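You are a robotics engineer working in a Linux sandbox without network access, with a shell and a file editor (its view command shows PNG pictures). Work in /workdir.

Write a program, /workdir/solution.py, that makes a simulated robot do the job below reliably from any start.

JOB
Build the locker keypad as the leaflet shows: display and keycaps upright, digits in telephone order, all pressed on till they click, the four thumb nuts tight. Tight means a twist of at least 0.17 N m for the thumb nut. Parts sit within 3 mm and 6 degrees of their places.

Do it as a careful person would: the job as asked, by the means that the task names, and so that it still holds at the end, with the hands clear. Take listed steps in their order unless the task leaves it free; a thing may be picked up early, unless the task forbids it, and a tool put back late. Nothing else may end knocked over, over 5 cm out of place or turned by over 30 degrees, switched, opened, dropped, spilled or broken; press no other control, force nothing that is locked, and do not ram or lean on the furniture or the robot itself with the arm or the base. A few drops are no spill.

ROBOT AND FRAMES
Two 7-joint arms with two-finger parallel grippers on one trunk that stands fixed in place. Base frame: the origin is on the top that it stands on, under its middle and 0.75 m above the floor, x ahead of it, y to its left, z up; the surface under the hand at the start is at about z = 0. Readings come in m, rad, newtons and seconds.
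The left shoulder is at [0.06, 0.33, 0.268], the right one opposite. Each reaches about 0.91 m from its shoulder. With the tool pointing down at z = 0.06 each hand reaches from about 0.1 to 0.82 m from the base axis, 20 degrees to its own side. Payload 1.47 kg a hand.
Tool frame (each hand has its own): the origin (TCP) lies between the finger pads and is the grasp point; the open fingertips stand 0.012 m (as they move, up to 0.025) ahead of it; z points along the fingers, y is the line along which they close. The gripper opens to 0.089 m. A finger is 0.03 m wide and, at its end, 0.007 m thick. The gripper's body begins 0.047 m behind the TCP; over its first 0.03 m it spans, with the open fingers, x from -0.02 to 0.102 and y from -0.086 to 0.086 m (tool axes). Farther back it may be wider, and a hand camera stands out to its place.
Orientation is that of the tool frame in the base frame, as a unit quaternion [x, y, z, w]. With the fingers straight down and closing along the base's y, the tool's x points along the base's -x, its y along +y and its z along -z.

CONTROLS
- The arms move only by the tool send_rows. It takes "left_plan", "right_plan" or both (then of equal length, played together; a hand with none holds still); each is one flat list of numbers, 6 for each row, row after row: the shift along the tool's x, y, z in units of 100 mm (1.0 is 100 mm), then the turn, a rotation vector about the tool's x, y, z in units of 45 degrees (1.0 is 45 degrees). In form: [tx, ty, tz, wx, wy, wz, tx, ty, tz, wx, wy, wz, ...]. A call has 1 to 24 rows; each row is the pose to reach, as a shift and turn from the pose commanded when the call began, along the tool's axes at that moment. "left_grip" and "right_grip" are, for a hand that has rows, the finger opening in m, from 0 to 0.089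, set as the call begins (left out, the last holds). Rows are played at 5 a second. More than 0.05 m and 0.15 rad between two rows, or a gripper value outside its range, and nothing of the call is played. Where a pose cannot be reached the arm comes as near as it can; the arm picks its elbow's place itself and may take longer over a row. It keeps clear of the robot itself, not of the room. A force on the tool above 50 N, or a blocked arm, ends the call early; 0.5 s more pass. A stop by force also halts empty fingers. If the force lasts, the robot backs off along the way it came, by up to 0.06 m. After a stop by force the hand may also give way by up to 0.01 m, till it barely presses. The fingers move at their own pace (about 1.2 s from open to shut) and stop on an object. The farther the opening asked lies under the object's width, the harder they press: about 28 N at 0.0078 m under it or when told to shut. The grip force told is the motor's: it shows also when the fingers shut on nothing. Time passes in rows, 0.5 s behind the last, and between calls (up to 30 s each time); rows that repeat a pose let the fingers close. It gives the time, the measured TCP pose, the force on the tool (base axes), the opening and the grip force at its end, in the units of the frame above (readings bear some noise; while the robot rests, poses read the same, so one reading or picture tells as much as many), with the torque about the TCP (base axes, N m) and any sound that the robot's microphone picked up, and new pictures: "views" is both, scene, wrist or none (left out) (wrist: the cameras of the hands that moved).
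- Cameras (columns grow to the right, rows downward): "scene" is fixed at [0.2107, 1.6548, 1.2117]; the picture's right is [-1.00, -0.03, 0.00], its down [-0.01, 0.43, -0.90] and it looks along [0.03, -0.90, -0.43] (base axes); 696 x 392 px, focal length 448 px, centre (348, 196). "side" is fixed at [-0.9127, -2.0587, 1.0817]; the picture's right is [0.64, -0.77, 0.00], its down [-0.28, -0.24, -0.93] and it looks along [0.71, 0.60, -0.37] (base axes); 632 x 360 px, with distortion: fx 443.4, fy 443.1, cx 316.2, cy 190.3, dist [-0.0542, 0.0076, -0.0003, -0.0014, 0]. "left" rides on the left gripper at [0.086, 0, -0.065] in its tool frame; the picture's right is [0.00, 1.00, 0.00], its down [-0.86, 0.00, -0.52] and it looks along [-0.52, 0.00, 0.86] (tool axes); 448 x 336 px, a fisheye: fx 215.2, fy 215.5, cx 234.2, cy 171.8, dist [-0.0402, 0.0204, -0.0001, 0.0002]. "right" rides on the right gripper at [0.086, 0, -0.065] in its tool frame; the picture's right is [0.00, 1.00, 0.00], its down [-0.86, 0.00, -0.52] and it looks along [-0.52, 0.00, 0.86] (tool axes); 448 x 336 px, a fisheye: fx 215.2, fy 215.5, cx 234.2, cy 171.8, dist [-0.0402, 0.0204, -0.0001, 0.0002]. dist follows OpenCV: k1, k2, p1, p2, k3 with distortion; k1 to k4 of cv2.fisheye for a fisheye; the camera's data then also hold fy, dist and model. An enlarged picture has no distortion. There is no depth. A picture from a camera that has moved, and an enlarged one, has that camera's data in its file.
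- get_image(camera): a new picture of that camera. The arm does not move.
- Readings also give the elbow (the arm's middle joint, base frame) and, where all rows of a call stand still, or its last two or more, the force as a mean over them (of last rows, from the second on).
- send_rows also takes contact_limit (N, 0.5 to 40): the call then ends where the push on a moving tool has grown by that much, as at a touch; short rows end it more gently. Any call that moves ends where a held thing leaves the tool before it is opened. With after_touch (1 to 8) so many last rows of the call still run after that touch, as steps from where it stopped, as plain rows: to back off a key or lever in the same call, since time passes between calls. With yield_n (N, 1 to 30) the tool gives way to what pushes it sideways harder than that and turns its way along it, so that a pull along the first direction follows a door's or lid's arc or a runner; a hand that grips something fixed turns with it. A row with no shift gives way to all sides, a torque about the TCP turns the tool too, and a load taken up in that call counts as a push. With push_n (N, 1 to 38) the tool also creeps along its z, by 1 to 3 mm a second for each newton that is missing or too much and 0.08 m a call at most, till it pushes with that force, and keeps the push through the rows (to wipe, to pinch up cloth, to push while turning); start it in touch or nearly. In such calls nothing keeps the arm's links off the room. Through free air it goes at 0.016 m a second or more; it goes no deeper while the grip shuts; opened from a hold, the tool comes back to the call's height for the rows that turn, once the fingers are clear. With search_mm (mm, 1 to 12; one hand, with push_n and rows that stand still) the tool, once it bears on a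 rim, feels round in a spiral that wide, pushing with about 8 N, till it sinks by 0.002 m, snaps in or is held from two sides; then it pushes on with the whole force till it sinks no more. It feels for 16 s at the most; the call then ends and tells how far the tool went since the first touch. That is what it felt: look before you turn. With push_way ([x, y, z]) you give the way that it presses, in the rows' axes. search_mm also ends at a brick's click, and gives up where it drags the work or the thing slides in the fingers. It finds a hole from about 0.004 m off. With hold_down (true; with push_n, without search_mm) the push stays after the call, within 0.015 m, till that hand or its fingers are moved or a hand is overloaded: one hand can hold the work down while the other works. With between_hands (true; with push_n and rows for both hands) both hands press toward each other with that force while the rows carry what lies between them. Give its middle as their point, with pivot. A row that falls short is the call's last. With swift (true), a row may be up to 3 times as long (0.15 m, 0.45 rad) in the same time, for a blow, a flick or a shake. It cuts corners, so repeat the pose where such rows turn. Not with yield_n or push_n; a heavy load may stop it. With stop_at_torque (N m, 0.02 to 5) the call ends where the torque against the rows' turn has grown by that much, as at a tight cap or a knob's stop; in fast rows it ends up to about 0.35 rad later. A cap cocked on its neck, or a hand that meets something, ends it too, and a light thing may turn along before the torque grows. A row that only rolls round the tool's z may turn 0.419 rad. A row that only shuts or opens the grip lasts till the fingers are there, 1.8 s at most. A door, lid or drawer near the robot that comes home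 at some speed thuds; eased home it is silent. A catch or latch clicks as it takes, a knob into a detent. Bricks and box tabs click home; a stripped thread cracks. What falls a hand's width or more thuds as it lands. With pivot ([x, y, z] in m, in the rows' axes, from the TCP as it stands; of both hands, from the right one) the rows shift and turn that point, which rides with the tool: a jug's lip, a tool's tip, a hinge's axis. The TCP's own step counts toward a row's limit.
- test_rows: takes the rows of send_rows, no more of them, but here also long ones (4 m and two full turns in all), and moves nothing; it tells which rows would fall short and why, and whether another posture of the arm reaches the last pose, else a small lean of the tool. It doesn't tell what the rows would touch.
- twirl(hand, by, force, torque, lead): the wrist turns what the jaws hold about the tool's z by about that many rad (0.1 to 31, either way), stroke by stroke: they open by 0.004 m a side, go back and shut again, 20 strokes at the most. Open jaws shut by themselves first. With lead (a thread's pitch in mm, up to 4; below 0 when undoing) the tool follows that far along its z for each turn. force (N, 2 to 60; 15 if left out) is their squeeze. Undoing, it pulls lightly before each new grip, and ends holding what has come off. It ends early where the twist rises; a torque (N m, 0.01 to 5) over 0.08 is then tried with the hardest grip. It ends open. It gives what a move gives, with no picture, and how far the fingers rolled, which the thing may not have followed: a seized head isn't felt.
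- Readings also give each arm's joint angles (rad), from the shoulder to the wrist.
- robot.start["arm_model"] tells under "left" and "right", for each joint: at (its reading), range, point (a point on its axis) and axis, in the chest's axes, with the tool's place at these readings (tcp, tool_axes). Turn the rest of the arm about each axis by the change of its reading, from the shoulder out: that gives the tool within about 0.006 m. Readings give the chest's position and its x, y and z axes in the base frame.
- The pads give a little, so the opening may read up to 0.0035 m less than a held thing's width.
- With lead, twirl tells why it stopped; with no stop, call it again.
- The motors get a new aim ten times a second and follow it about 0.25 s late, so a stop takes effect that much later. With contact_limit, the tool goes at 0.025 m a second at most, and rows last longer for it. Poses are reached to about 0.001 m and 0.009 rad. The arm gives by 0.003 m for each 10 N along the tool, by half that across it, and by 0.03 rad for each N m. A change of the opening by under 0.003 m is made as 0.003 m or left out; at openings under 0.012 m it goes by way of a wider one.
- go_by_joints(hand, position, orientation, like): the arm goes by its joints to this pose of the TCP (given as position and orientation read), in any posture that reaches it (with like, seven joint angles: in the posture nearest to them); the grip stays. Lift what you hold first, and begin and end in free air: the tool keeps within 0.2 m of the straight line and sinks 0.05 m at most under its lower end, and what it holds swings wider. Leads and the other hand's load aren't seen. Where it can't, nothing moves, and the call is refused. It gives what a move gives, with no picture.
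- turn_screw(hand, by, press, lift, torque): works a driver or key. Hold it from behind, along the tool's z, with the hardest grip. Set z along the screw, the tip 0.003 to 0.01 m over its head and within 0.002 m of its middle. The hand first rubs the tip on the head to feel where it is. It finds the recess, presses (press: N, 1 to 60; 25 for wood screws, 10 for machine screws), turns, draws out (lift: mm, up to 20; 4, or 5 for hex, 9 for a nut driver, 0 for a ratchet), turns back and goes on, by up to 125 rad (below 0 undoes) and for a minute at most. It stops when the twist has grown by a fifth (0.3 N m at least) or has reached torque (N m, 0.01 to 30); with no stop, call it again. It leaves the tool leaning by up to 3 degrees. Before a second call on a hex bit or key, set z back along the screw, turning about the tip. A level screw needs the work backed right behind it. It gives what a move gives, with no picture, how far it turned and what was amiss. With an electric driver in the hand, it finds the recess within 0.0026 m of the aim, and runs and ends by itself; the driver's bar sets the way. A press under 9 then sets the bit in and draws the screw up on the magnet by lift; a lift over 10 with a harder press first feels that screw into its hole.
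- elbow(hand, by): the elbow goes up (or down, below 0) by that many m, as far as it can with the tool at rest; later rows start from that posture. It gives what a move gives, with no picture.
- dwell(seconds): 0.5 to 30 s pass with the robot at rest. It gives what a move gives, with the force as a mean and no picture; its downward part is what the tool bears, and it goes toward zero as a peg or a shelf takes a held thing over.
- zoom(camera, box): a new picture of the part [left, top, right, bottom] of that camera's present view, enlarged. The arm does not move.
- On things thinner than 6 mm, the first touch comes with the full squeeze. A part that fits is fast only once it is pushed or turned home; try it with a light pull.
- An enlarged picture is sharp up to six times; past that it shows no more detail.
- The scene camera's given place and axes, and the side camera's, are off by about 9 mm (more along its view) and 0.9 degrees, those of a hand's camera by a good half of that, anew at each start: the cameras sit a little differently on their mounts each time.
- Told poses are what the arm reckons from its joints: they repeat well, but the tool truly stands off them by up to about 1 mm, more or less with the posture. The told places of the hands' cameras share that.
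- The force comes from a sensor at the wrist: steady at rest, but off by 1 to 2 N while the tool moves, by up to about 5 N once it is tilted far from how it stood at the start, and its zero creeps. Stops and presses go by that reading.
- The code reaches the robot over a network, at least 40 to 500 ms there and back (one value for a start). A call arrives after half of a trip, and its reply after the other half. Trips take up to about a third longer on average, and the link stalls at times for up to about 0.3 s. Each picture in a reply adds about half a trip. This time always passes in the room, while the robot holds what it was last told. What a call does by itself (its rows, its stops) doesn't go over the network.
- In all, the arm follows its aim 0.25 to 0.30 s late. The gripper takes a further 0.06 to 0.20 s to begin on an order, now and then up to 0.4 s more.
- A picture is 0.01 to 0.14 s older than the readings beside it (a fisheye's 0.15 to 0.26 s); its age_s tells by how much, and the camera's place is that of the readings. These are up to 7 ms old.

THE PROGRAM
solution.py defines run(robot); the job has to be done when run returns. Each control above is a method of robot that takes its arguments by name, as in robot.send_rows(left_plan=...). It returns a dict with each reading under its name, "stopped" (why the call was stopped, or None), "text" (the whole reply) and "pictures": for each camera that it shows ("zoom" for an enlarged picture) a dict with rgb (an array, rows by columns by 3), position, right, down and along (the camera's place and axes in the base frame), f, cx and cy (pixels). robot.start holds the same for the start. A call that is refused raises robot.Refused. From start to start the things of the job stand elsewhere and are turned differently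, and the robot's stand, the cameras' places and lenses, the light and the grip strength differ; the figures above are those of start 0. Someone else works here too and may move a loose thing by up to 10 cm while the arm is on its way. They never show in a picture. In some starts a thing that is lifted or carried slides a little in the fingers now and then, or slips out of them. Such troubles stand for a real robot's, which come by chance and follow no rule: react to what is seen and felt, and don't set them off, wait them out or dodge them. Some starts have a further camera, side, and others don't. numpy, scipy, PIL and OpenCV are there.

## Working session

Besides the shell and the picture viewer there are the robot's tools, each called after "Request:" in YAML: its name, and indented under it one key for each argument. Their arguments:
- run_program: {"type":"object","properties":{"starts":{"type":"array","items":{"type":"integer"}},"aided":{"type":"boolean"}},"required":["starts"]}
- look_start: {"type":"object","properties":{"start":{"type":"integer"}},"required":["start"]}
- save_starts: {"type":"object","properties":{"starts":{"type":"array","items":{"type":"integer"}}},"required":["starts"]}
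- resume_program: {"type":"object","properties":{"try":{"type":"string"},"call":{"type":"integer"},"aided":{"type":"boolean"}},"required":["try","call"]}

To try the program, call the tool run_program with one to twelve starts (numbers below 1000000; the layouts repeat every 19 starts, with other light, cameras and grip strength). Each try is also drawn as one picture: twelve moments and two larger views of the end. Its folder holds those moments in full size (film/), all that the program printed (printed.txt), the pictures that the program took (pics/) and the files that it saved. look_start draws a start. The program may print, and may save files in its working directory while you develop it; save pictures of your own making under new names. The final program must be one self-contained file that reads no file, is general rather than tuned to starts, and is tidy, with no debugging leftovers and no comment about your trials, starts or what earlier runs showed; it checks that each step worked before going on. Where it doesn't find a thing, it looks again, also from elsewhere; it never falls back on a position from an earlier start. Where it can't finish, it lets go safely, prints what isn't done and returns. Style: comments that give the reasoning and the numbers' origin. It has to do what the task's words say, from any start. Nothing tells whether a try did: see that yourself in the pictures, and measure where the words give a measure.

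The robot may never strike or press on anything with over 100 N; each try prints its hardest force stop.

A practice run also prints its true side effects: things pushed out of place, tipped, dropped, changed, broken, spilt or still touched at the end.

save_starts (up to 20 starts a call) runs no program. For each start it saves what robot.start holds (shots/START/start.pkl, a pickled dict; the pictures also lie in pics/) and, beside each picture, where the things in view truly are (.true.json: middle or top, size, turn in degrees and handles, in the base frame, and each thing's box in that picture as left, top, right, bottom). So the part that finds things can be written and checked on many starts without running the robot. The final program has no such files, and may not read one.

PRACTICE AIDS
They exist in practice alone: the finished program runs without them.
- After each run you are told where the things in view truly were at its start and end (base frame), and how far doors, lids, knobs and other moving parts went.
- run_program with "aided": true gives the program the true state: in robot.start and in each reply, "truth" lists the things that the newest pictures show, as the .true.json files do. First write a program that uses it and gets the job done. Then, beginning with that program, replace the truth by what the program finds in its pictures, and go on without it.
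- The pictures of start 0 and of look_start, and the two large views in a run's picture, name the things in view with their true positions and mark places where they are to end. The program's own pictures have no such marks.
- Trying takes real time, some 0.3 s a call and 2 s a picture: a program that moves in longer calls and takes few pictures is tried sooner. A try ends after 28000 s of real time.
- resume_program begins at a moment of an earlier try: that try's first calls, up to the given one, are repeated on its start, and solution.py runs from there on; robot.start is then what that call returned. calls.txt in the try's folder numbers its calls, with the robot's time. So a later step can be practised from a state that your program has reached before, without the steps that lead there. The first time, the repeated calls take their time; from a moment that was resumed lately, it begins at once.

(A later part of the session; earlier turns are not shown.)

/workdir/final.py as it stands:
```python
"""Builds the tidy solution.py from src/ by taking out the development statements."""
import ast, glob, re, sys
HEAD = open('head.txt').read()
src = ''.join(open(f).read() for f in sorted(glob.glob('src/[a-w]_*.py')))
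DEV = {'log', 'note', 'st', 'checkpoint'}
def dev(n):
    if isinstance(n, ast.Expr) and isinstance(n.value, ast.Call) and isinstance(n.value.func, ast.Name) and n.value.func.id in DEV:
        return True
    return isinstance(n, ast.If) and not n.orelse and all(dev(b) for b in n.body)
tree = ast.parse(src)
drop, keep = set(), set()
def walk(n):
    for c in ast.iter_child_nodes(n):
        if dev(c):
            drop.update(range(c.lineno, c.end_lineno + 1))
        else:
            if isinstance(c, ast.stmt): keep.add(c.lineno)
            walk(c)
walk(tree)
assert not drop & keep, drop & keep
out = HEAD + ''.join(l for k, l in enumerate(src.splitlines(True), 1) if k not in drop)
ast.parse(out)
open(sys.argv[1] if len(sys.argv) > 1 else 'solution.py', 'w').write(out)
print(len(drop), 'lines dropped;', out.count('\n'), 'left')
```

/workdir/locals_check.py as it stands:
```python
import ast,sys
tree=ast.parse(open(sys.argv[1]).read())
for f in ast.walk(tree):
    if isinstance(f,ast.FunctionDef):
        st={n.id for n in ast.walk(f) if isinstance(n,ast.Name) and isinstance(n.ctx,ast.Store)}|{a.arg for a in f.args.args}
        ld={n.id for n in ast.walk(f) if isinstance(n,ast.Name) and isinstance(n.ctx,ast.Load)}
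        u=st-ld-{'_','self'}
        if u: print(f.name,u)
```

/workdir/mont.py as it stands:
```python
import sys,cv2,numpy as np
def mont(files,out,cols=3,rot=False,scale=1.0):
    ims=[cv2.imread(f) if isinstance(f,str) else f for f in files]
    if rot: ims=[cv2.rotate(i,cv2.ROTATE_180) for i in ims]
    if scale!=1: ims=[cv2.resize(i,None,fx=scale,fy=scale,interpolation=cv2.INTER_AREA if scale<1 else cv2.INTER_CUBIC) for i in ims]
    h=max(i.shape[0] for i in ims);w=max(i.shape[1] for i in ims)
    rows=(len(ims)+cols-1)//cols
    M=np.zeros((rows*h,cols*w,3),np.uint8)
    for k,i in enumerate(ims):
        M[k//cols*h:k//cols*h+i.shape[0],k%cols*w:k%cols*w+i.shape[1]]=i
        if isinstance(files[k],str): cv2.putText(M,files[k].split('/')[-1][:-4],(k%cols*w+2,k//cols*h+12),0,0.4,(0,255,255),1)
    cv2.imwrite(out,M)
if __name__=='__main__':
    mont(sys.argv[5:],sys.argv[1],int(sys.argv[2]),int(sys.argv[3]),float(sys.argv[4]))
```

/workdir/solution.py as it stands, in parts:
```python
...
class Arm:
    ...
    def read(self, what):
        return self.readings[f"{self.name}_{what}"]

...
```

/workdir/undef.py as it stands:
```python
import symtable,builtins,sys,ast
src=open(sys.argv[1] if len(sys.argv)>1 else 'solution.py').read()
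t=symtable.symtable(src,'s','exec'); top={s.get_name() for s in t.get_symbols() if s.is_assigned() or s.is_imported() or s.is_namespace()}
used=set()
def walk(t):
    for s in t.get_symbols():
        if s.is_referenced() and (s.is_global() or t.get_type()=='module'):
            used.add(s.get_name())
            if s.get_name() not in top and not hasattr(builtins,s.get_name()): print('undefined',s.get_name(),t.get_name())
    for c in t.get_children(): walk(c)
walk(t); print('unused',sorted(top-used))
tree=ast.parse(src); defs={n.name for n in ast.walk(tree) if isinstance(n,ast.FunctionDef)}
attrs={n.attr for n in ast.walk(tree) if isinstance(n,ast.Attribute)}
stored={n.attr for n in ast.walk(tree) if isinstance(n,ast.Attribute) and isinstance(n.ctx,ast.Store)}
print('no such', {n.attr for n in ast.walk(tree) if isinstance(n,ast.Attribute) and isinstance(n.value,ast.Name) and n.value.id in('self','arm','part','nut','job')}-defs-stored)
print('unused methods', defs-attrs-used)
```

```bash
cd /workdir; grep -h "LEANT\|NEARLOCKER\|SHORT\|TROUBLE\|FLIPPED\|AGAIN\|UNREAD\|swing" runs/056_start*/log.txt | head -60; ls runs | tail -12
```

```text
[195 277 424] swing [ -2.81 137.19] 67.15762745000144
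[267 443 686] swing [-15.7 134.3] 59.047546647717475
[338 616 991] TROUBLE the left arm was stopped in row 6 (left hand): the held thing left the tool; the commanded pose is now the measured one 
[393 688 1098] swing [-27.99 292.01] 132.20304425527746
[467 854 1385] swing [-42.23 277.77] 117.73840170449118
[495 951 1574] NEARLOCKER 0.05 [-0.051, -0.4017, 0.534] [ 0.28 -0.51  0.31]
[496 957 1575] NEARLOCKER 0.05 [0.002, -0.3259, 0.5597] [ 0.28 -0.51  0.31]
[498 958 1577] NEARLOCKER 0.062 [0.0238, -0.3359, 0.564] [ 0.28 -0.49  0.28]
[499 960 1579] NEARLOCKER 0.071 [0.0489, -0.3431, 0.5652] [ 0.29 -0.48  0.26]
[500 962 1581] NEARLOCKER 0.071 [0.0489, -0.3431, 0.5652] [ 0.29 -0.48  0.26]
[501 963 1584] NEARLOCKER 0.071 [-0.0159, -0.3221, 0.556] [ 0.29 -0.48  0.32]
[906 1537 2401] UNREAD []
[213 302 442] swing [  9.1 139.1] 74.06077921135727
[284 467 708] swing [ -6.23 133.77] 63.99857582482722
[371 679 1113] swing [-32.47 287.53] 127.53612013368677
[449 863 1432] swing [ 94.06 314.06] 204.12549205912754
[942 1640 2590] UNREAD []
[78 115 176] TROUBLE a finger met something on its way to the circuit board 
[226 332 477] swing [ -2.61 137.39] 67.15762745000144
[334 560 864] swing [-15.65 134.35] 59.3334304138929
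[417 741 1193] swing [-28.64 291.36] 131.33025140873437
[466 875 1432] swing [-42.38 277.62] 117.59897079203874
[953 1645 2584] UNREAD []
[197 312 452] swing [-12.91 137.09] 62.41898182555308
[256 463 686] swing [-23.44 136.56] 56.4618036587741
[339 659 1058] swing [-40.18 279.82] 120.25435790800829
[409 834 1384] swing [-48.39 271.61] 111.5079773137341
[894 1660 2578] UNREAD []
[206 336 489] swing [-12.87 137.13] 62.51697061714915
[269 500 776] swing [-23.4 136.6] 56.56272216275902
[332 665 1088] swing [-39.79 280.21] 120.12488923933661
[378 798 1339] swing [-48.22 271.78] 111.34419753603164
[497 1046 1782] NEARLOCKER 0.055 [0.0652, -0.3631, 0.564] [ 0.31 -0.6   0.31]
[499 1048 1785] NEARLOCKER 0.069 [0.0821, -0.365, 0.5631] [ 0.3  -0.59  0.29]
[625 1250 2124] TROUBLE the keycap is not where it was 
[832 1593 2560] UNREAD []
[197 305 434] swing [  9.12 139.12] 73.99179551505898
[264 473 695] swing [ -6.23 133.77] 63.7425168211891
[353 674 1052] swing [-32.75 287.25] 127.27988358529377
[425 851 1344] swing [ 94.08 314.08] 204.1254920591275
[900 1665 2552] UNREAD []
[197 272 404] swing [  9.22 139.22] 74.47331795706515
[307 501 758] swing [ -6.16 133.84] 63.85291017742249
[374 670 1073] swing [-32.83 287.17] 127.22976228300315
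[450 832 1350] swing [ 94.14 233.15] 204.3736804309017
[1027 1715 2628] UNREAD []
[178 243 370] TROUBLE the thumb nut is not rightly in the fingers 
[238 334 506] swing [  9.06 139.06] 74.06077921135727
[327 531 848] swing [ -6.29 133.71] 64.01076641616699
[397 702 1162] swing [-33.24 286.76] 126.71566953031969
[467 868 1441] swing [ 94.19 314.19] 204.23752066945036
[896 1519 2446] UNREAD []
052_start168
053_start168
054_start168
055_start168
056_start154
056_start156
056_start157
056_start159
056_start162
056_start164
056_start168
056_start170
```

```bash
cd /workdir; python3 final.py; python3 undef.py; python3 locals_check.py solution.py; wc solution.py; diff old/final_050.py solution.py
```

```text
43 lines dropped; 2013 left
unused ['UNDERLINE', 'run']
no such set()
unused methods {'reads_right', 'merit', '__matmul__', 'run', 'matches', 'match'}
  2013  14394 109137 solution.py
800c800
<     def move(self, *goals, grip=None, stride=0.04):
---
>     def move(self, *goals, grip=None, stride=0.04, wary=False):
802,803c802,804
<         arm lags by 0.3 s and a picture shows what was up to 0.26 s ago."""
<         poses = self.route(goals, stride)
---
>         arm lags by 0.3 s and a picture shows what was up to 0.26 s ago. The elbow drifts by
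>         up to 6 mm a row as the hand turns; a wary move keeps it within 0.13 m of upright."""
>         poses, count = self.route(goals, stride), 8 if wary else 24
805,806c806,809
<         for first in range(0, len(poses), 24):
<             reply = self.play(poses[first:first + 24], grip)
---
>         for first in range(0, len(poses), count):
>             if wary:
>                 self.raise_elbow(0.08)
>             reply = self.play(poses[first:first + count], grip)
809c812,813
<             if gap(self.pose, poses[first:first + 24][-1])[0] > 0.012:
---
>             distance, angle = gap(self.pose, poses[first:first + count][-1])
>             if distance > 0.012 or angle > 0.15:
833c837
<     def raise_elbow(self):
---
>     def raise_elbow(self, allowed=0.12):
835c839
<         if abs(np.cross(unit(self.to_wrist(self.pose)), self.read("elbow") - self.shoulder)[2]) > 0.12:
---
>         if abs(np.cross(unit(self.to_wrist(self.pose)), self.read("elbow") - self.shoulder)[2]) > allowed:
1157c1161,1163
<         arm.move(*goals, grip=grip, stride=0.03 if arm.held else 0.04)
---
>         """Within a forearm's length of the parcel locker, an elbow that is out would bring the arm against it."""
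>         wary = arm is self.right and any(pose.p[1] < self.mat.p[1] - 0.3 for pose in (arm.pose, *goals))
>         arm.move(*goals, grip=grip, stride=0.03 if arm.held else 0.04, wary=wary)
1825c1831,1835
<     def roll(nut, yaw, grip, **options):
---
>     def yaw_in_swing(nut):
>         """The yaw of the hand at a nut, counted on from the middle of its swing."""
>         return nut.swing.mean() + wrap(lean_and_yaw(nut.fitter.pose.R)[1] - nut.swing.mean())
> 
>     def roll(self, nut, yaw, grip, **options):
1828,1833c1838,1839
<         arm, middle = nut.fitter, nut.swing.mean()
< 
<         def to_go():
<             return middle + wrap(lean_and_yaw(arm.pose.R)[1] - middle) - yaw
< 
<         angle = to_go()
---
>         arm, before = nut.fitter, self.yaw_in_swing(nut)
>         angle = before - yaw
1837c1843
<         return angle - to_go(), bool(reply["stopped"])
---
>         return before - self.yaw_in_swing(nut), bool(reply["stopped"])
1840c1846
<         """Sets the open fingers round a nut on its stud, at the beginning of a swing that the arm can follow."""
---
>         """Sets the open fingers round a nut on its stud, and narrows its swing to what the arm can follow."""
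1843c1849,1850
<             self.reach(arm, [Aim(Pose(nut.pose.p + 0.06 * Z, down(nut.swing[1])), grip=0.036)], "a thumb nut")
---
>             yaws = np.interp((0.5, 0.3, 0.7), (0, 1), nut.swing)
>             self.reach(arm, [Aim(Pose(nut.pose.p + 0.06 * Z, down(yaw)), grip=0.036) for yaw in yaws], "a thumb nut")
1845c1852
<             arm.settle(Pose(nut.pose.p + 0.045 * Z, down(nut.swing[1])))
---
>             arm.settle(Pose(nut.pose.p + 0.045 * Z, down(self.yaw_in_swing(nut))))
1849,1852c1856,1864
<         place = nut.pose.p + 0.0195 * Z
<         arm.settle(Pose(place, down(nut.swing[1])))
<         while np.ptp(nut.swing) > 90 * DEG and not arm.reaches([Pose(place, down(yaw)) for yaw in np.linspace(*nut.swing[::-1], 4)]):
<             nut.swing[0] += 30 * DEG
---
>         place, here = nut.pose.p + 0.0195 * Z, self.yaw_in_swing(nut)
>         arm.settle(Pose(place, down(here)))
>         # The robot keeps the wrist well off the other arm's shoulder, so the swing is
>         # tried out 25 mm higher, where the fingers have to get in order to leave the nut.
>         for end in (0, 1):
>             for _ in range(8):
>                 if arm.reaches([Pose(place + 0.025 * Z, down(yaw)) for yaw in np.linspace(here, nut.swing[end], 3)]):
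>                     break
>                 nut.swing[end] += 0.2 * (here - nut.swing[end])
```

```bash
cd /workdir; cp solution.py old/final_057.py; mkdir -p old/src_057; cp src/* old/src_057/ 2>/dev/null; python3 -c "import ast;ast.parse(open('solution.py').read());print('ok')"; grep -n "open(\|import os\|pickle\|truth" solution.py | head
```

```text
ok
```

Request:
run_program:
  starts: [171,173,176,178,179,180,181,183,185,186,187,189]

```text
start 171: the program ran to its end; ended at 1827 s after 1053 calls; force stops 0; side effects: none; picture: runs/057_start171/film.png
truly, at the start (base frame, m): grey keypad housing middle [0.331, -0.008, 0.032], turned 82.0 degrees; green circuit board middle [0.36, -0.21, 0.025], turned -90.0 degrees; front plate middle [0.37, 0.215, 0.035], turned -90.0 degrees; display middle [0.541, 0.369, 0.021], turned -131.0 degrees; thumb nut middle [0.184, 0.449, 0.008], turned 80.0 degrees; thumb nut middle [0.258, 0.369, 0.02], turned 10.0 degrees; thumb nut middle [0.344, 0.328, 0.02], turned 161.0 degrees; thumb nut middle [0.333, 0.429, 0.02], turned -45.0 degrees; one keycap middle [0.373, -0.412, 0.02], turned -75.0 degrees; two keycap middle [0.229, -0.49, 0.014], turned 40.0 degrees; three keycap middle [0.539, -0.465, 0.02], turned -111.0 degrees; four keycap middle [0.188, -0.181, 0.015], turned -85.0 degrees; five keycap middle [0.534, -0.397, 0.02], turned -163.0 degrees; six keycap middle [0.311, -0.443, 0.02], turned -5.0 degrees; seven keycap middle [0.21, -0.435, 0.02], turned 119.0 degrees; eight keycap middle [0.544, -0.311, 0.02], turned 39.0 degrees
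truly, at the end (base frame, m): grey keypad housing middle [0.328, -0.011, 0.032], turned 81.0 degrees; green circuit board middle [0.335, -0.013, 0.037], turned 81.0 degrees; front plate middle [0.336, -0.012, 0.053], turned 81.0 degrees; display middle [0.242, 0.001, 0.035], turned 81.0 degrees; thumb nut middle [0.481, 0.032, 0.048], turned -175.0 degrees; thumb nut middle [0.461, -0.099, 0.048], turned 58.0 degrees; thumb nut middle [0.19, -0.057, 0.048], turned 9.0 degrees; thumb nut middle [0.211, 0.074, 0.048], turned -179.0 degrees; one keycap middle [0.289, -0.05, 0.051], turned 81.0 degrees; two keycap middle [0.296, -0.007, 0.051], turned 81.0 degrees; three keycap middle [0.302, 0.037, 0.051], turned 81.0 degrees; four keycap middle [0.332, -0.057, 0.051], turned 81.0 degrees; five keycap middle [0.339, -0.014, 0.051], turned 81.0 degrees; six keycap middle [0.346, 0.03, 0.051], turned 81.0 degrees; seven keycap middle [0.376, -0.064, 0.051], turned 81.0 degrees; eight keycap middle [0.383, -0.02, 0.051], turned 81.0 degrees
Looking anew, as the left arm was stopped in row 6 (left hand): the held thing left the tool; the commanded pose is now the measured one.
Looking anew, as the keycap is not where it was.
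Looking anew, as the right arm was stopped in row 11 (right hand): the held thing left the tool; the commanded pose is now the measured one.
The keypad is built.

start 173: the program ran to its end; ended at 2001 s after 1001 calls; force stops 0; side effects: none; picture: runs/057_start173/film.png
truly, at the start (base frame, m): grey keypad housing middle [0.37, 0.08, 0.032], turned -90.0 degrees; green circuit board middle [0.36, -0.11, 0.025], turned -90.0 degrees; front plate middle [0.37, 0.315, 0.035], turned -90.0 degrees; display middle [0.524, 0.542, 0.019], turned -141.0 degrees; thumb nut middle [0.19, 0.301, 0.01], turned 89.0 degrees; thumb nut middle [0.184, 0.361, 0.008], turned 61.0 degrees; thumb nut middle [0.308, 0.201, 0.02], turned -113.0 degrees; thumb nut middle [0.213, 0.452, 0.02], turned 76.0 degrees; one keycap middle [0.428, -0.294, 0.02], turned -41.0 degrees; two keycap middle [0.171, -0.187, 0.008], turned 175.0 degrees; three keycap middle [0.543, -0.238, 0.02], turned 63.0 degrees; four keycap middle [0.249, -0.388, 0.008], turned 94.0 degrees; five keycap middle [0.436, -0.361, 0.02], turned 168.0 degrees; six keycap middle [0.306, -0.378, 0.017], turned 19.0 degrees; seven keycap middle [0.168, 0.034, 0.008], turned -52.0 degrees; eight keycap middle [0.49, -0.303, 0.02], turned -77.0 degrees
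truly, at the end (base frame, m): grey keypad housing middle [0.368, 0.078, 0.032], turned -92.0 degrees; green circuit board middle [0.361, 0.079, 0.037], turned -91.0 degrees; front plate middle [0.361, 0.078, 0.053], turned -92.0 degrees; display middle [0.455, 0.076, 0.035], turned -91.0 degrees; thumb nut middle [0.225, 0.148, 0.048], turned 175.0 degrees; thumb nut middle [0.222, 0.016, 0.048], turned -23.0 degrees; thumb nut middle [0.499, 0.141, 0.048], turned 21.0 degrees; thumb nut middle [0.495, 0.009, 0.048], turned 27.0 degrees; one keycap middle [0.402, 0.122, 0.051], turned -91.0 degrees; two keycap middle [0.401, 0.078, 0.051], turned -91.0 degrees; three keycap middle [0.4, 0.034, 0.051], turned -92.0 degrees; four keycap middle [0.358, 0.123, 0.051], turned -91.0 degrees; five keycap middle [0.357, 0.079, 0.051], turned -91.0 degrees; six keycap middle [0.356, 0.035, 0.051], turned -91.0 degrees; seven keycap middle [0.314, 0.124, 0.051], turned -91.0 degrees; eight keycap middle [0.313, 0.08, 0.051], turned -91.0 degrees
Looking anew, as the front plate would not go home.
Looking anew, as the left arm was stopped in row 6 (left hand): the held thing left the tool; the commanded pose is now the measured one.
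The keypad is built.

start 176: the program ran to its end; ended at 1695 s after 1033 calls; force stops 0; side effects: none; picture: runs/057_start176/film.png
truly, at the start (base frame, m): grey keypad housing middle [0.37, 0.08, 0.032], turned -90.0 degrees; green circuit board middle [0.36, -0.11, 0.025], turned -90.0 degrees; front plate middle [0.37, 0.315, 0.035], turned -90.0 degrees; display middle [0.488, 0.436, 0.021], turned -5.0 degrees; thumb nut middle [0.168, 0.499, 0.008], turned -119.0 degrees; thumb nut middle [0.326, 0.494, 0.02], turned 82.0 degrees; thumb nut middle [0.177, 0.255, 0.012], turned 88.0 degrees; thumb nut middle [0.169, 0.427, 0.008], turned -38.0 degrees; one keycap middle [0.397, -0.335, 0.02], turned 124.0 degrees; two keycap middle [0.311, -0.384, 0.014], turned -173.0 degrees; three keycap middle [0.558, -0.353, 0.02], turned 71.0 degrees; four keycap middle [0.249, -0.215, 0.02], turned -145.0 degrees; five keycap middle [0.489, -0.327, 0.02], turned 0.0 degrees; six keycap middle [0.179, 0.048, 0.008], turned 24.0 degrees; seven keycap middle [0.168, -0.22, 0.008], turned 173.0 degrees; eight keycap middle [0.524, -0.232, 0.02], turned -29.0 degrees
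truly, at the end (base frame, m): grey keypad housing middle [0.37, 0.081, 0.032], turned -90.0 degrees; green circuit board middle [0.361, 0.08, 0.037], turned -90.0 degrees; front plate middle [0.361, 0.08, 0.053], turned -90.0 degrees; display middle [0.455, 0.08, 0.035], turned -90.0 degrees; thumb nut middle [0.225, 0.148, 0.048], turned 149.0 degrees; thumb nut middle [0.499, 0.146, 0.048], turned -120.0 degrees; thumb nut middle [0.224, 0.016, 0.048], turned -101.0 degrees; thumb nut middle [0.498, 0.014, 0.048], turned -79.0 degrees; one keycap middle [0.401, 0.124, 0.051], turned -90.0 degrees; two keycap middle [0.401, 0.08, 0.051], turned -90.0 degrees; three keycap middle [0.401, 0.036, 0.051], turned -91.0 degrees; four keycap middle [0.357, 0.124, 0.051], turned -90.0 degrees; five keycap middle [0.357, 0.08, 0.051], turned -90.0 degrees; six keycap middle [0.357, 0.036, 0.051], turned -91.0 degrees; seven keycap middle [0.313, 0.125, 0.051], turned -90.0 degrees; eight keycap middle [0.313, 0.081, 0.051], turned -90.0 degrees
Looking anew, as the thumb nut is not rightly in the fingers.
Looking anew, as the keycap is not rightly in the fingers.
The keypad is built.

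start 178: the program ran to its end; ended at 1744 s after 981 calls; force stops 0; side effects: none; picture: runs/057_start178/film.png
truly, at the start (base frame, m): grey keypad housing middle [0.37, -0.02, 0.032], turned -90.0 degrees; green circuit board middle [0.36, -0.21, 0.025], turned -90.0 degrees; front plate middle [0.37, 0.215, 0.035], turned -90.0 degrees; display middle [0.404, 0.376, 0.021], turned 80.0 degrees; thumb nut middle [0.301, 0.403, 0.02], turned -160.0 degrees; thumb nut middle [0.322, 0.349, 0.02], turned 109.0 degrees; thumb nut middle [0.162, 0.221, 0.008], turned -110.0 degrees; thumb nut middle [0.175, 0.354, 0.008], turned -17.0 degrees; one keycap middle [0.489, -0.361, 0.02], turned -79.0 degrees; two keycap middle [0.179, -0.377, 0.008], turned 95.0 degrees; three keycap middle [0.422, -0.489, 0.008], turned 154.0 degrees; four keycap middle [0.207, -0.44, 0.02], turned -169.0 degrees; five keycap middle [0.414, -0.325, 0.02], turned -113.0 degrees; six keycap middle [0.307, -0.335, 0.02], turned 162.0 degrees; seven keycap middle [0.207, -0.32, 0.02], turned -127.0 degrees; eight keycap middle [0.566, -0.325, 0.02], turned -151.0 degrees
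truly, at the end (base frame, m): grey keypad housing middle [0.37, -0.02, 0.032], turned -90.0 degrees; green circuit board middle [0.362, -0.021, 0.037], turned -90.0 degrees; front plate middle [0.362, -0.021, 0.053], turned -90.0 degrees; display middle [0.456, -0.021, 0.035], turned -90.0 degrees; thumb nut middle [0.499, -0.086, 0.048], turned 158.0 degrees; thumb nut middle [0.499, 0.046, 0.048], turned -165.0 degrees; thumb nut middle [0.225, -0.086, 0.048], turned -132.0 degrees; thumb nut middle [0.225, 0.046, 0.048], turned -78.0 degrees; one keycap middle [0.402, 0.023, 0.051], turned -90.0 degrees; two keycap middle [0.402, -0.021, 0.051], turned -90.0 degrees; three keycap middle [0.402, -0.065, 0.051], turned -90.0 degrees; four keycap middle [0.358, 0.023, 0.051], turned -90.0 degrees; five keycap middle [0.358, -0.021, 0.051], turned -90.0 degrees; six keycap middle [0.358, -0.065, 0.051], turned -90.0 degrees; seven keycap middle [0.314, 0.023, 0.051], turned -90.0 degrees; eight keycap middle [0.314, -0.021, 0.051], turned -90.0 degrees
The keypad is built.

start 179: the program ran to its end; ended at 1741 s after 932 calls; force stops 0; side effects: none; picture: runs/057_start179/film.png
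truly, at the start (base frame, m): grey keypad housing middle [0.345, 0.214, 0.032], turned 94.0 degrees; green circuit board middle [0.36, -0.01, 0.025], turned -90.0 degrees; front plate middle [0.37, 0.415, 0.035], turned -90.0 degrees; display middle [0.402, 0.582, 0.021], turned -152.0 degrees; thumb nut middle [0.167, 0.55, 0.008], turned -5.0 degrees; thumb nut middle [0.173, 0.477, 0.008], turned -44.0 degrees; thumb nut middle [0.259, 0.534, 0.02], turned -19.0 degrees; thumb nut middle [0.249, 0.61, 0.02], turned -144.0 degrees; one keycap middle [0.396, -0.184, 0.02], turned -85.0 degrees; two keycap middle [0.196, -0.286, 0.008], turned 7.0 degrees; three keycap middle [0.464, -0.125, 0.02], turned -87.0 degrees; four keycap middle [0.318, -0.179, 0.02], turned -64.0 degrees; five keycap middle [0.54, -0.153, 0.02], turned -166.0 degrees; six keycap middle [0.32, -0.113, 0.02], turned 166.0 degrees; seven keycap middle [0.18, -0.133, 0.008], turned -107.0 degrees; eight keycap middle [0.529, -0.087, 0.02], turned 136.0 degrees
truly, at the end (base frame, m): grey keypad housing middle [0.344, 0.214, 0.032], turned 94.0 degrees; green circuit board middle [0.352, 0.214, 0.037], turned 94.0 degrees; front plate middle [0.353, 0.214, 0.053], turned 94.0 degrees; display middle [0.258, 0.207, 0.035], turned 94.0 degrees; thumb nut middle [0.211, 0.271, 0.048], turned -150.0 degrees; thumb nut middle [0.485, 0.29, 0.048], turned 175.0 degrees; thumb nut middle [0.22, 0.139, 0.048], turned -46.0 degrees; thumb nut middle [0.494, 0.158, 0.048], turned -35.0 degrees; one keycap middle [0.315, 0.167, 0.051], turned 94.0 degrees; two keycap middle [0.312, 0.211, 0.051], turned 94.0 degrees; three keycap middle [0.309, 0.255, 0.051], turned 94.0 degrees; four keycap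 middle [0.359, 0.17, 0.051], turned 94.0 degrees; five keycap middle [0.356, 0.214, 0.051], turned 94.0 degrees; six keycap middle [0.353, 0.258, 0.051], turned 94.0 degrees; seven keycap middle [0.403, 0.173, 0.051], turned 94.0 degrees; eight keycap middle [0.4, 0.217, 0.051], turned 94.0 degrees
The keypad is built.

start 180: the program ran to its end; ended at 1589 s after 963 calls; force stops 0; side effects: none; picture: runs/057_start180/film.png
truly, at the start (base frame, m): grey keypad housing middle [0.37, 0.08, 0.032], turned -90.0 degrees; green circuit board middle [0.36, -0.11, 0.025], turned -90.0 degrees; front plate middle [0.37, 0.315, 0.035], turned -90.0 degrees; display middle [0.516, 0.478, 0.021], turned -119.0 degrees; thumb nut middle [0.166, 0.224, 0.008], turned 170.0 degrees; thumb nut middle [0.181, 0.271, 0.008], turned -88.0 degrees; thumb nut middle [0.27, 0.523, 0.02], turned -82.0 degrees; thumb nut middle [0.19, 0.501, 0.012], turned -64.0 degrees; one keycap middle [0.542, -0.382, 0.014], turned 90.0 degrees; two keycap middle [0.174, -0.367, 0.008], turned 108.0 degrees; three keycap middle [0.557, -0.173, 0.02], turned -114.0 degrees; four keycap middle [0.256, -0.382, 0.016], turned -111.0 degrees; five keycap middle [0.47, -0.285, 0.02], turned 76.0 degrees; six keycap middle [0.165, 0.025, 0.008], turned -173.0 degrees; seven keycap middle [0.206, -0.231, 0.02], turned 160.0 degrees; eight keycap middle [0.55, -0.313, 0.02], turned -41.0 degrees
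truly, at the end (base frame, m): grey keypad housing middle [0.37, 0.08, 0.032], turned -90.0 degrees; green circuit board middle [0.362, 0.08, 0.037], turned -90.0 degrees; front plate middle [0.363, 0.08, 0.053], turned -91.0 degrees; display middle [0.456, 0.079, 0.035], turned -90.0 degrees; thumb nut middle [0.226, 0.147, 0.048], turned -95.0 degrees; thumb nut middle [0.225, 0.015, 0.048], turned -5.0 degrees; thumb nut middle [0.5, 0.146, 0.048], turned 46.0 degrees; thumb nut middle [0.499, 0.014, 0.048], turned 177.0 degrees; one keycap middle [0.402, 0.124, 0.051], turned -90.0 degrees; two keycap middle [0.402, 0.08, 0.051], turned -90.0 degrees; three keycap middle [0.401, 0.036, 0.051], turned -90.0 degrees; four keycap middle [0.358, 0.124, 0.051], turned -90.0 degrees; five keycap middle [0.358, 0.08, 0.051], turned -90.0 degrees; six keycap middle [0.357, 0.036, 0.051], turned -90.0 degrees; seven keycap middle [0.314, 0.124, 0.051], turned -90.0 degrees; eight keycap middle [0.314, 0.08, 0.051], turned -90.0 degrees
Looking anew, as the left arm has no way to the thumb nut's seat.
Looking anew, as a finger met something on its way to the thumb nut.
The keypad is built.

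start 181: the program ran to its end; ended at 1577 s after 799 calls; force stops 0; side effects: none; picture: runs/057_start181/film.png
truly, at the start (base frame, m): grey keypad housing middle [0.37, -0.02, 0.032], turned -90.0 degrees; green circuit board middle [0.36, -0.21, 0.025], turned -90.0 degrees; front plate middle [0.37, 0.215, 0.035], turned -90.0 degrees; display middle [0.501, 0.362, 0.021], turned 52.0 degrees; thumb nut middle [0.215, 0.392, 0.02], turned 80.0 degrees; thumb nut middle [0.172, 0.181, 0.008], turned -127.0 degrees; thumb nut middle [0.337, 0.443, 0.008], turned 0.0 degrees; thumb nut middle [0.287, 0.402, 0.02], turned 43.0 degrees; one keycap middle [0.429, -0.448, 0.02], turned 23.0 degrees; two keycap middle [0.309, -0.387, 0.02], turned -20.0 degrees; three keycap middle [0.356, -0.487, 0.008], turned -5.0 degrees; four keycap middle [0.305, -0.482, 0.014], turned 1.0 degrees; five keycap middle [0.514, -0.391, 0.02], turned 30.0 degrees; six keycap middle [0.231, -0.336, 0.02], turned 78.0 degrees; seven keycap middle [0.294, -0.323, 0.02], turned -169.0 degrees; eight keycap middle [0.523, -0.31, 0.02], turned -76.0 degrees
truly, at the end (base frame, m): grey keypad housing middle [0.37, -0.019, 0.032], turned -90.0 degrees; green circuit board middle [0.362, -0.02, 0.037], turned -90.0 degrees; front plate middle [0.363, -0.02, 0.053], turned -90.0 degrees; display middle [0.456, -0.02, 0.035], turned -91.0 degrees; thumb nut middle [0.225, 0.048, 0.048], turned -94.0 degrees; thumb nut middle [0.224, -0.084, 0.048], turned -23.0 degrees; thumb nut middle [0.499, 0.046, 0.048], turned 122.0 degrees; thumb nut middle [0.498, -0.086, 0.048], turned -50.0 degrees; one keycap middle [0.402, 0.024, 0.051], turned -90.0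 degrees; two keycap middle [0.402, -0.02, 0.051], turned -90.0 degrees; three keycap middle [0.402, -0.064, 0.051], turned -91.0 degrees; four keycap middle [0.358, 0.024, 0.051], turned -90.0 degrees; five keycap middle [0.358, -0.02, 0.051], turned -90.0 degrees; six keycap middle [0.358, -0.064, 0.051], turned -90.0 degrees; seven keycap middle [0.314, 0.024, 0.051], turned -90.0 degrees; eight keycap middle [0.314, -0.02, 0.051], turned -90.0 degrees
The keypad is built.

start 183: the program ran to its end; ended at 1781 s after 973 calls; force stops 0; side effects: none; picture: runs/057_start183/film.png
truly, at the start (base frame, m): grey keypad housing middle [0.37, 0.18, 0.032], turned -90.0 degrees; green circuit board middle [0.36, -0.01, 0.025], turned -90.0 degrees; front plate middle [0.37, 0.415, 0.035], turned -90.0 degrees; display middle [0.513, 0.644, 0.018], turned 117.0 degrees; thumb nut middle [0.177, 0.36, 0.008], turned 25.0 degrees; thumb nut middle [0.184, 0.453, 0.008], turned -22.0 degrees; thumb nut middle [0.281, 0.595, 0.02], turned 66.0 degrees; one keycap middle [0.465, -0.121, 0.02], turned -48.0 degrees; two keycap middle [0.188, -0.059, 0.015], turned 93.0 degrees; three keycap middle [0.57, -0.063, 0.02], turned 147.0 degrees; four keycap middle [0.282, -0.195, 0.02], turned -6.0 degrees; five keycap middle [0.474, -0.29, 0.008], turned 94.0 degrees; six keycap middle [0.169, 0.13, 0.008], turned 94.0 degrees; seven keycap middle [0.264, -0.135, 0.02], turned -41.0 degrees; eight keycap middle [0.517, -0.129, 0.02], turned 115.0 degrees; nine keycap middle [0.532, -0.279, 0.017], turned 130.0 degrees
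truly, at the end (base frame, m): grey keypad housing middle [0.369, 0.18, 0.032], turned -90.0 degrees; green circuit board middle [0.36, 0.179, 0.037], turned -90.0 degrees; front plate middle [0.361, 0.179, 0.053], turned -90.0 degrees; display middle [0.454, 0.179, 0.035], turned -90.0 degrees; thumb nut middle [0.224, 0.114, 0.048], turned -40.0 degrees; thumb nut middle [0.224, 0.246, 0.048], turned 108.0 degrees; thumb nut middle [0.498, 0.114, 0.048], turned 180.0 degrees; thumb nut middle [0.498, 0.246, 0.048], turned 158.0 degrees; one keycap middle [0.4, 0.223, 0.051], turned -90.0 degrees; two keycap middle [0.4, 0.179, 0.051], turned -90.0 degrees; three keycap middle [0.4, 0.135, 0.051], turned -90.0 degrees; four keycap middle [0.356, 0.223, 0.051], turned -90.0 degrees; five keycap middle [0.356, 0.179, 0.051], turned -90.0 degrees; six keycap middle [0.356, 0.135, 0.051], turned -90.0 degrees; seven keycap middle [0.312, 0.223, 0.051], turned -90.0 degrees; eight keycap middle [0.312, 0.179, 0.051], turned -90.0 degrees
Looking anew, as the left arm was stopped in row 7 (left hand): the held thing left the tool; the commanded pose is now the measured one.
The keypad is built.

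start 185: the program ran to its end; ended at 1531 s after 938 calls; force stops 0; side effects: none; picture: runs/057_start185/film.png
truly, at the start (base frame, m): grey keypad housing middle [0.37, -0.02, 0.032], turned -90.0 degrees; green circuit board middle [0.36, -0.21, 0.025], turned -90.0 degrees; front plate middle [0.37, 0.215, 0.035], turned -90.0 degrees; display middle [0.385, 0.432, 0.021], turned -98.0 degrees; thumb nut middle [0.166, 0.188, 0.008], turned 139.0 degrees; thumb nut middle [0.178, 0.138, 0.008], turned 119.0 degrees; thumb nut middle [0.202, 0.369, 0.02], turned 2.0 degrees; thumb nut middle [0.332, 0.344, 0.02], turned 111.0 degrees; one keycap middle [0.555, -0.35, 0.02], turned -103.0 degrees; two keycap middle [0.284, -0.391, 0.02], turned 171.0 degrees; three keycap middle [0.514, -0.446, 0.02], turned 83.0 degrees; four keycap middle [0.177, -0.419, 0.014], turned 81.0 degrees; five keycap middle [0.382, -0.316, 0.02], turned -61.0 degrees; six keycap middle [0.215, -0.319, 0.02], turned 48.0 degrees; seven keycap middle [0.328, -0.325, 0.02], turned -87.0 degrees; eight keycap middle [0.489, -0.38, 0.02], turned 79.0 degrees
truly, at the end (base frame, m): grey keypad housing middle [0.369, -0.017, 0.032], turned -91.0 degrees; green circuit board middle [0.361, -0.016, 0.037], turned -91.0 degrees; front plate middle [0.36, -0.016, 0.053], turned -91.0 degrees; display middle [0.455, -0.017, 0.035], turned -91.0 degrees; thumb nut middle [0.223, -0.081, 0.048], turned 91.0 degrees; thumb nut middle [0.225, 0.051, 0.048], turned -146.0 degrees; thumb nut middle [0.497, -0.084, 0.048], turned -140.0 degrees; thumb nut middle [0.499, 0.048, 0.048], turned -127.0 degrees; one keycap middle [0.402, 0.027, 0.051], turned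 -91.0 degrees; two keycap middle [0.401, -0.017, 0.051], turned -91.0 degrees; three keycap middle [0.401, -0.061, 0.051], turned -91.0 degrees; four keycap middle [0.358, 0.028, 0.051], turned -91.0 degrees; five keycap middle [0.357, -0.016, 0.051], turned -91.0 degrees; six keycap middle [0.357, -0.06, 0.051], turned -91.0 degrees; seven keycap middle [0.314, 0.029, 0.051], turned -91.0 degrees; eight keycap middle [0.313, -0.015, 0.051], turned -91.0 degrees
The keypad is built.

start 186: the program ran to its end; ended at 1547 s after 927 calls; force stops 0; side effects: none; picture: runs/057_start186/film.png
truly, at the start (base frame, m): grey keypad housing middle [0.37, -0.07, 0.032], turned -90.0 degrees; green circuit board middle [0.36, -0.26, 0.025], turned -90.0 degrees; front plate middle [0.37, 0.165, 0.035], turned -90.0 degrees; display middle [0.505, 0.362, 0.021], turned 107.0 degrees; thumb nut middle [0.19, 0.316, 0.01], turned 143.0 degrees; thumb nut middle [0.264, 0.349, 0.02], turned -150.0 degrees; thumb nut middle [0.171, 0.377, 0.008], turned 166.0 degrees; one keycap middle [0.527, -0.467, 0.02], turned -173.0 degrees; two keycap middle [0.242, -0.362, 0.02], turned 169.0 degrees; three keycap middle [0.403, -0.47, 0.02], turned 78.0 degrees; four keycap middle [0.17, -0.438, 0.008], turned 105.0 degrees; five keycap middle [0.525, -0.317, 0.02], turned -178.0 degrees; six keycap middle [0.293, -0.374, 0.02], turned 92.0 degrees; seven keycap middle [0.19, -0.277, 0.015], turned 93.0 degrees; eight keycap middle [0.544, -0.516, 0.02], turned -119.0 degrees; nine keycap middle [0.371, -0.382, 0.02], turned 98.0 degrees
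truly, at the end (base frame, m): grey keypad housing middle [0.369, -0.067, 0.032], turned -90.0 degrees; green circuit board middle [0.36, -0.068, 0.037], turned -90.0 degrees; front plate middle [0.361, -0.067, 0.053], turned -90.0 degrees; display middle [0.454, -0.067, 0.035], turned -90.0 degrees; thumb nut middle [0.498, -0.132, 0.048], turned 35.0 degrees; thumb nut middle [0.224, -0.134, 0.048], turned -89.0 degrees; thumb nut middle [0.497, 0.0, 0.048], turned -105.0 degrees; thumb nut middle [0.223, -0.002, 0.048], turned 83.0 degrees; one keycap middle [0.4, -0.024, 0.051], turned -90.0 degrees; two keycap middle [0.4, -0.068, 0.051], turned -90.0 degrees; three keycap middle [0.401, -0.112, 0.051], turned -90.0 degrees; four keycap middle [0.356, -0.024, 0.051], turned -90.0 degrees; five keycap middle [0.356, -0.068, 0.051], turned -90.0 degrees; six keycap middle [0.357, -0.112, 0.051], turned -89.0 degrees; seven keycap middle [0.312, -0.024, 0.051], turned -90.0 degrees; eight keycap middle [0.312, -0.068, 0.051], turned -89.0 degrees
The keypad is built.

start 187: the program ran to its end; ended at 1946 s after 965 calls; force stops 0; side effects: none; picture: runs/057_start187/film.png
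truly, at the start (base frame, m): grey keypad housing middle [0.37, 0.18, 0.032], turned -90.0 degrees; green circuit board middle [0.36, -0.01, 0.025], turned -90.0 degrees; front plate middle [0.37, 0.415, 0.035], turned -90.0 degrees; display middle [0.485, 0.583, 0.021], turned 9.0 degrees; thumb nut middle [0.183, 0.516, 0.008], turned 128.0 degrees; thumb nut middle [0.208, 0.666, 0.008], turned 0.0 degrees; thumb nut middle [0.167, 0.446, 0.008], turned 55.0 degrees; thumb nut middle [0.267, 0.644, 0.008], turned -84.0 degrees; one keycap middle [0.444, -0.168, 0.02], turned -156.0 degrees; two keycap middle [0.235, -0.156, 0.02], turned 89.0 degrees; three keycap middle [0.559, -0.194, 0.02], turned -6.0 degrees; four keycap middle [0.169, -0.264, 0.008], turned -81.0 degrees; five keycap middle [0.404, -0.223, 0.02], turned 56.0 degrees; six keycap middle [0.186, -0.065, 0.015], turned 167.0 degrees; seven keycap middle [0.344, -0.181, 0.02], turned 32.0 degrees; eight keycap middle [0.534, -0.142, 0.02], turned -116.0 degrees
truly, at the end (base frame, m): grey keypad housing middle [0.368, 0.178, 0.032], turned -91.0 degrees; green circuit board middle [0.359, 0.177, 0.037], turned -91.0 degrees; front plate middle [0.36, 0.177, 0.053], turned -91.0 degrees; display middle [0.453, 0.176, 0.035], turned -90.0 degrees; thumb nut middle [0.222, 0.114, 0.048], turned 46.0 degrees; thumb nut middle [0.496, 0.11, 0.048], turned -9.0 degrees; thumb nut middle [0.224, 0.246, 0.048], turned -78.0 degrees; thumb nut middle [0.498, 0.242, 0.048], turned 51.0 degrees; one keycap middle [0.4, 0.221, 0.051], turned -91.0 degrees; two keycap middle [0.399, 0.177, 0.051], turned -91.0 degrees; three keycap middle [0.398, 0.133, 0.051], turned -91.0 degrees; four keycap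 middle [0.356, 0.221, 0.051], turned -91.0 degrees; five keycap middle [0.355, 0.177, 0.051], turned -91.0 degrees; six keycap middle [0.354, 0.133, 0.051], turned -91.0 degrees; seven keycap middle [0.312, 0.222, 0.051], turned -91.0 degrees; eight keycap middle [0.311, 0.178, 0.051], turned -91.0 degrees
The keypad is built.

start 189: the program ran to its end; ended at 1684 s after 951 calls; force stops 0; side effects: none; picture: runs/057_start189/film.png
truly, at the start (base frame, m): grey keypad housing middle [0.37, 0.18, 0.032], turned -90.0 degrees; green circuit board middle [0.36, -0.01, 0.025], turned -90.0 degrees; front plate middle [0.37, 0.415, 0.035], turned -90.0 degrees; display middle [0.566, 0.593, 0.021], turned -73.0 degrees; thumb nut middle [0.164, 0.614, 0.008], turned 103.0 degrees; thumb nut middle [0.187, 0.485, 0.008], turned -85.0 degrees; thumb nut middle [0.237, 0.584, 0.02], turned -76.0 degrees; thumb nut middle [0.187, 0.397, 0.008], turned -113.0 degrees; one keycap middle [0.462, -0.288, 0.014], turned -110.0 degrees; two keycap middle [0.344, -0.125, 0.02], turned 58.0 degrees; three keycap middle [0.552, -0.113, 0.02], turned 19.0 degrees; four keycap middle [0.255, -0.175, 0.02], turned 36.0 degrees; five keycap middle [0.515, -0.196, 0.02], turned 67.0 degrees; six keycap middle [0.337, -0.256, 0.02], turned -65.0 degrees; seven keycap middle [0.179, -0.177, 0.008], turned 102.0 degrees; eight keycap middle [0.351, -0.181, 0.02], turned 40.0 degrees
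truly, at the end (base frame, m): grey keypad housing middle [0.37, 0.18, 0.032], turned -90.0 degrees; green circuit board middle [0.361, 0.179, 0.037], turned -90.0 degrees; front plate middle [0.362, 0.179, 0.053], turned -90.0 degrees; display middle [0.455, 0.179, 0.035], turned -90.0 degrees; thumb nut middle [0.225, 0.246, 0.048], turned 151.0 degrees; thumb nut middle [0.499, 0.114, 0.048], turned 114.0 degrees; thumb nut middle [0.499, 0.246, 0.048], turned 49.0 degrees; thumb nut middle [0.225, 0.114, 0.048], turned 174.0 degrees; one keycap middle [0.401, 0.223, 0.051], turned -90.0 degrees; two keycap middle [0.401, 0.179, 0.051], turned -90.0 degrees; three keycap middle [0.401, 0.135, 0.051], turned -90.0 degrees; four keycap middle [0.357, 0.223, 0.051], turned -90.0 degrees; five keycap middle [0.357, 0.179, 0.051], turned -90.0 degrees; six keycap middle [0.357, 0.135, 0.051], turned -90.0 degrees; seven keycap middle [0.313, 0.223, 0.051], turned -90.0 degrees; eight keycap middle [0.313, 0.179, 0.051], turned -90.0 degrees
Looking anew, as a finger met something on its way to the keycap.
The keypad is built.
```

```bash
cd /workdir; cat lastpics.py; python3 lastpics.py 057 -1; ls runs/057_start171 | head; ls -la m1.png m2.png
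```

```text
import sys,glob,cv2,json,numpy as np
from mont import mont
ims=[]
for d in sorted(glob.glob('runs/%s_start*'%sys.argv[1])):
    fs=sorted(glob.glob(d+'/pics/*_zoom.png'),key=lambda f:int(f.split('/')[-1].split('_')[0]))
    im=cv2.imread(fs[int(sys.argv[2])]); im=cv2.resize(im,(480,480),interpolation=cv2.INTER_AREA)
    cv2.putText(im,d.split('start')[1],(4,22),0,0.8,(0,255,255),2); ims.append(im)
mont(ims[:6],'m1.png',3); mont(ims[6:],'m2.png',3)
calls.txt
film
film.png
pics
printed.txt
solution.py
-rw-r--r-- 1 agent agent 2008538 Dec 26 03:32 m1.png
-rw-r--r-- 1 agent agent 2099208 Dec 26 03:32 m2.png
```

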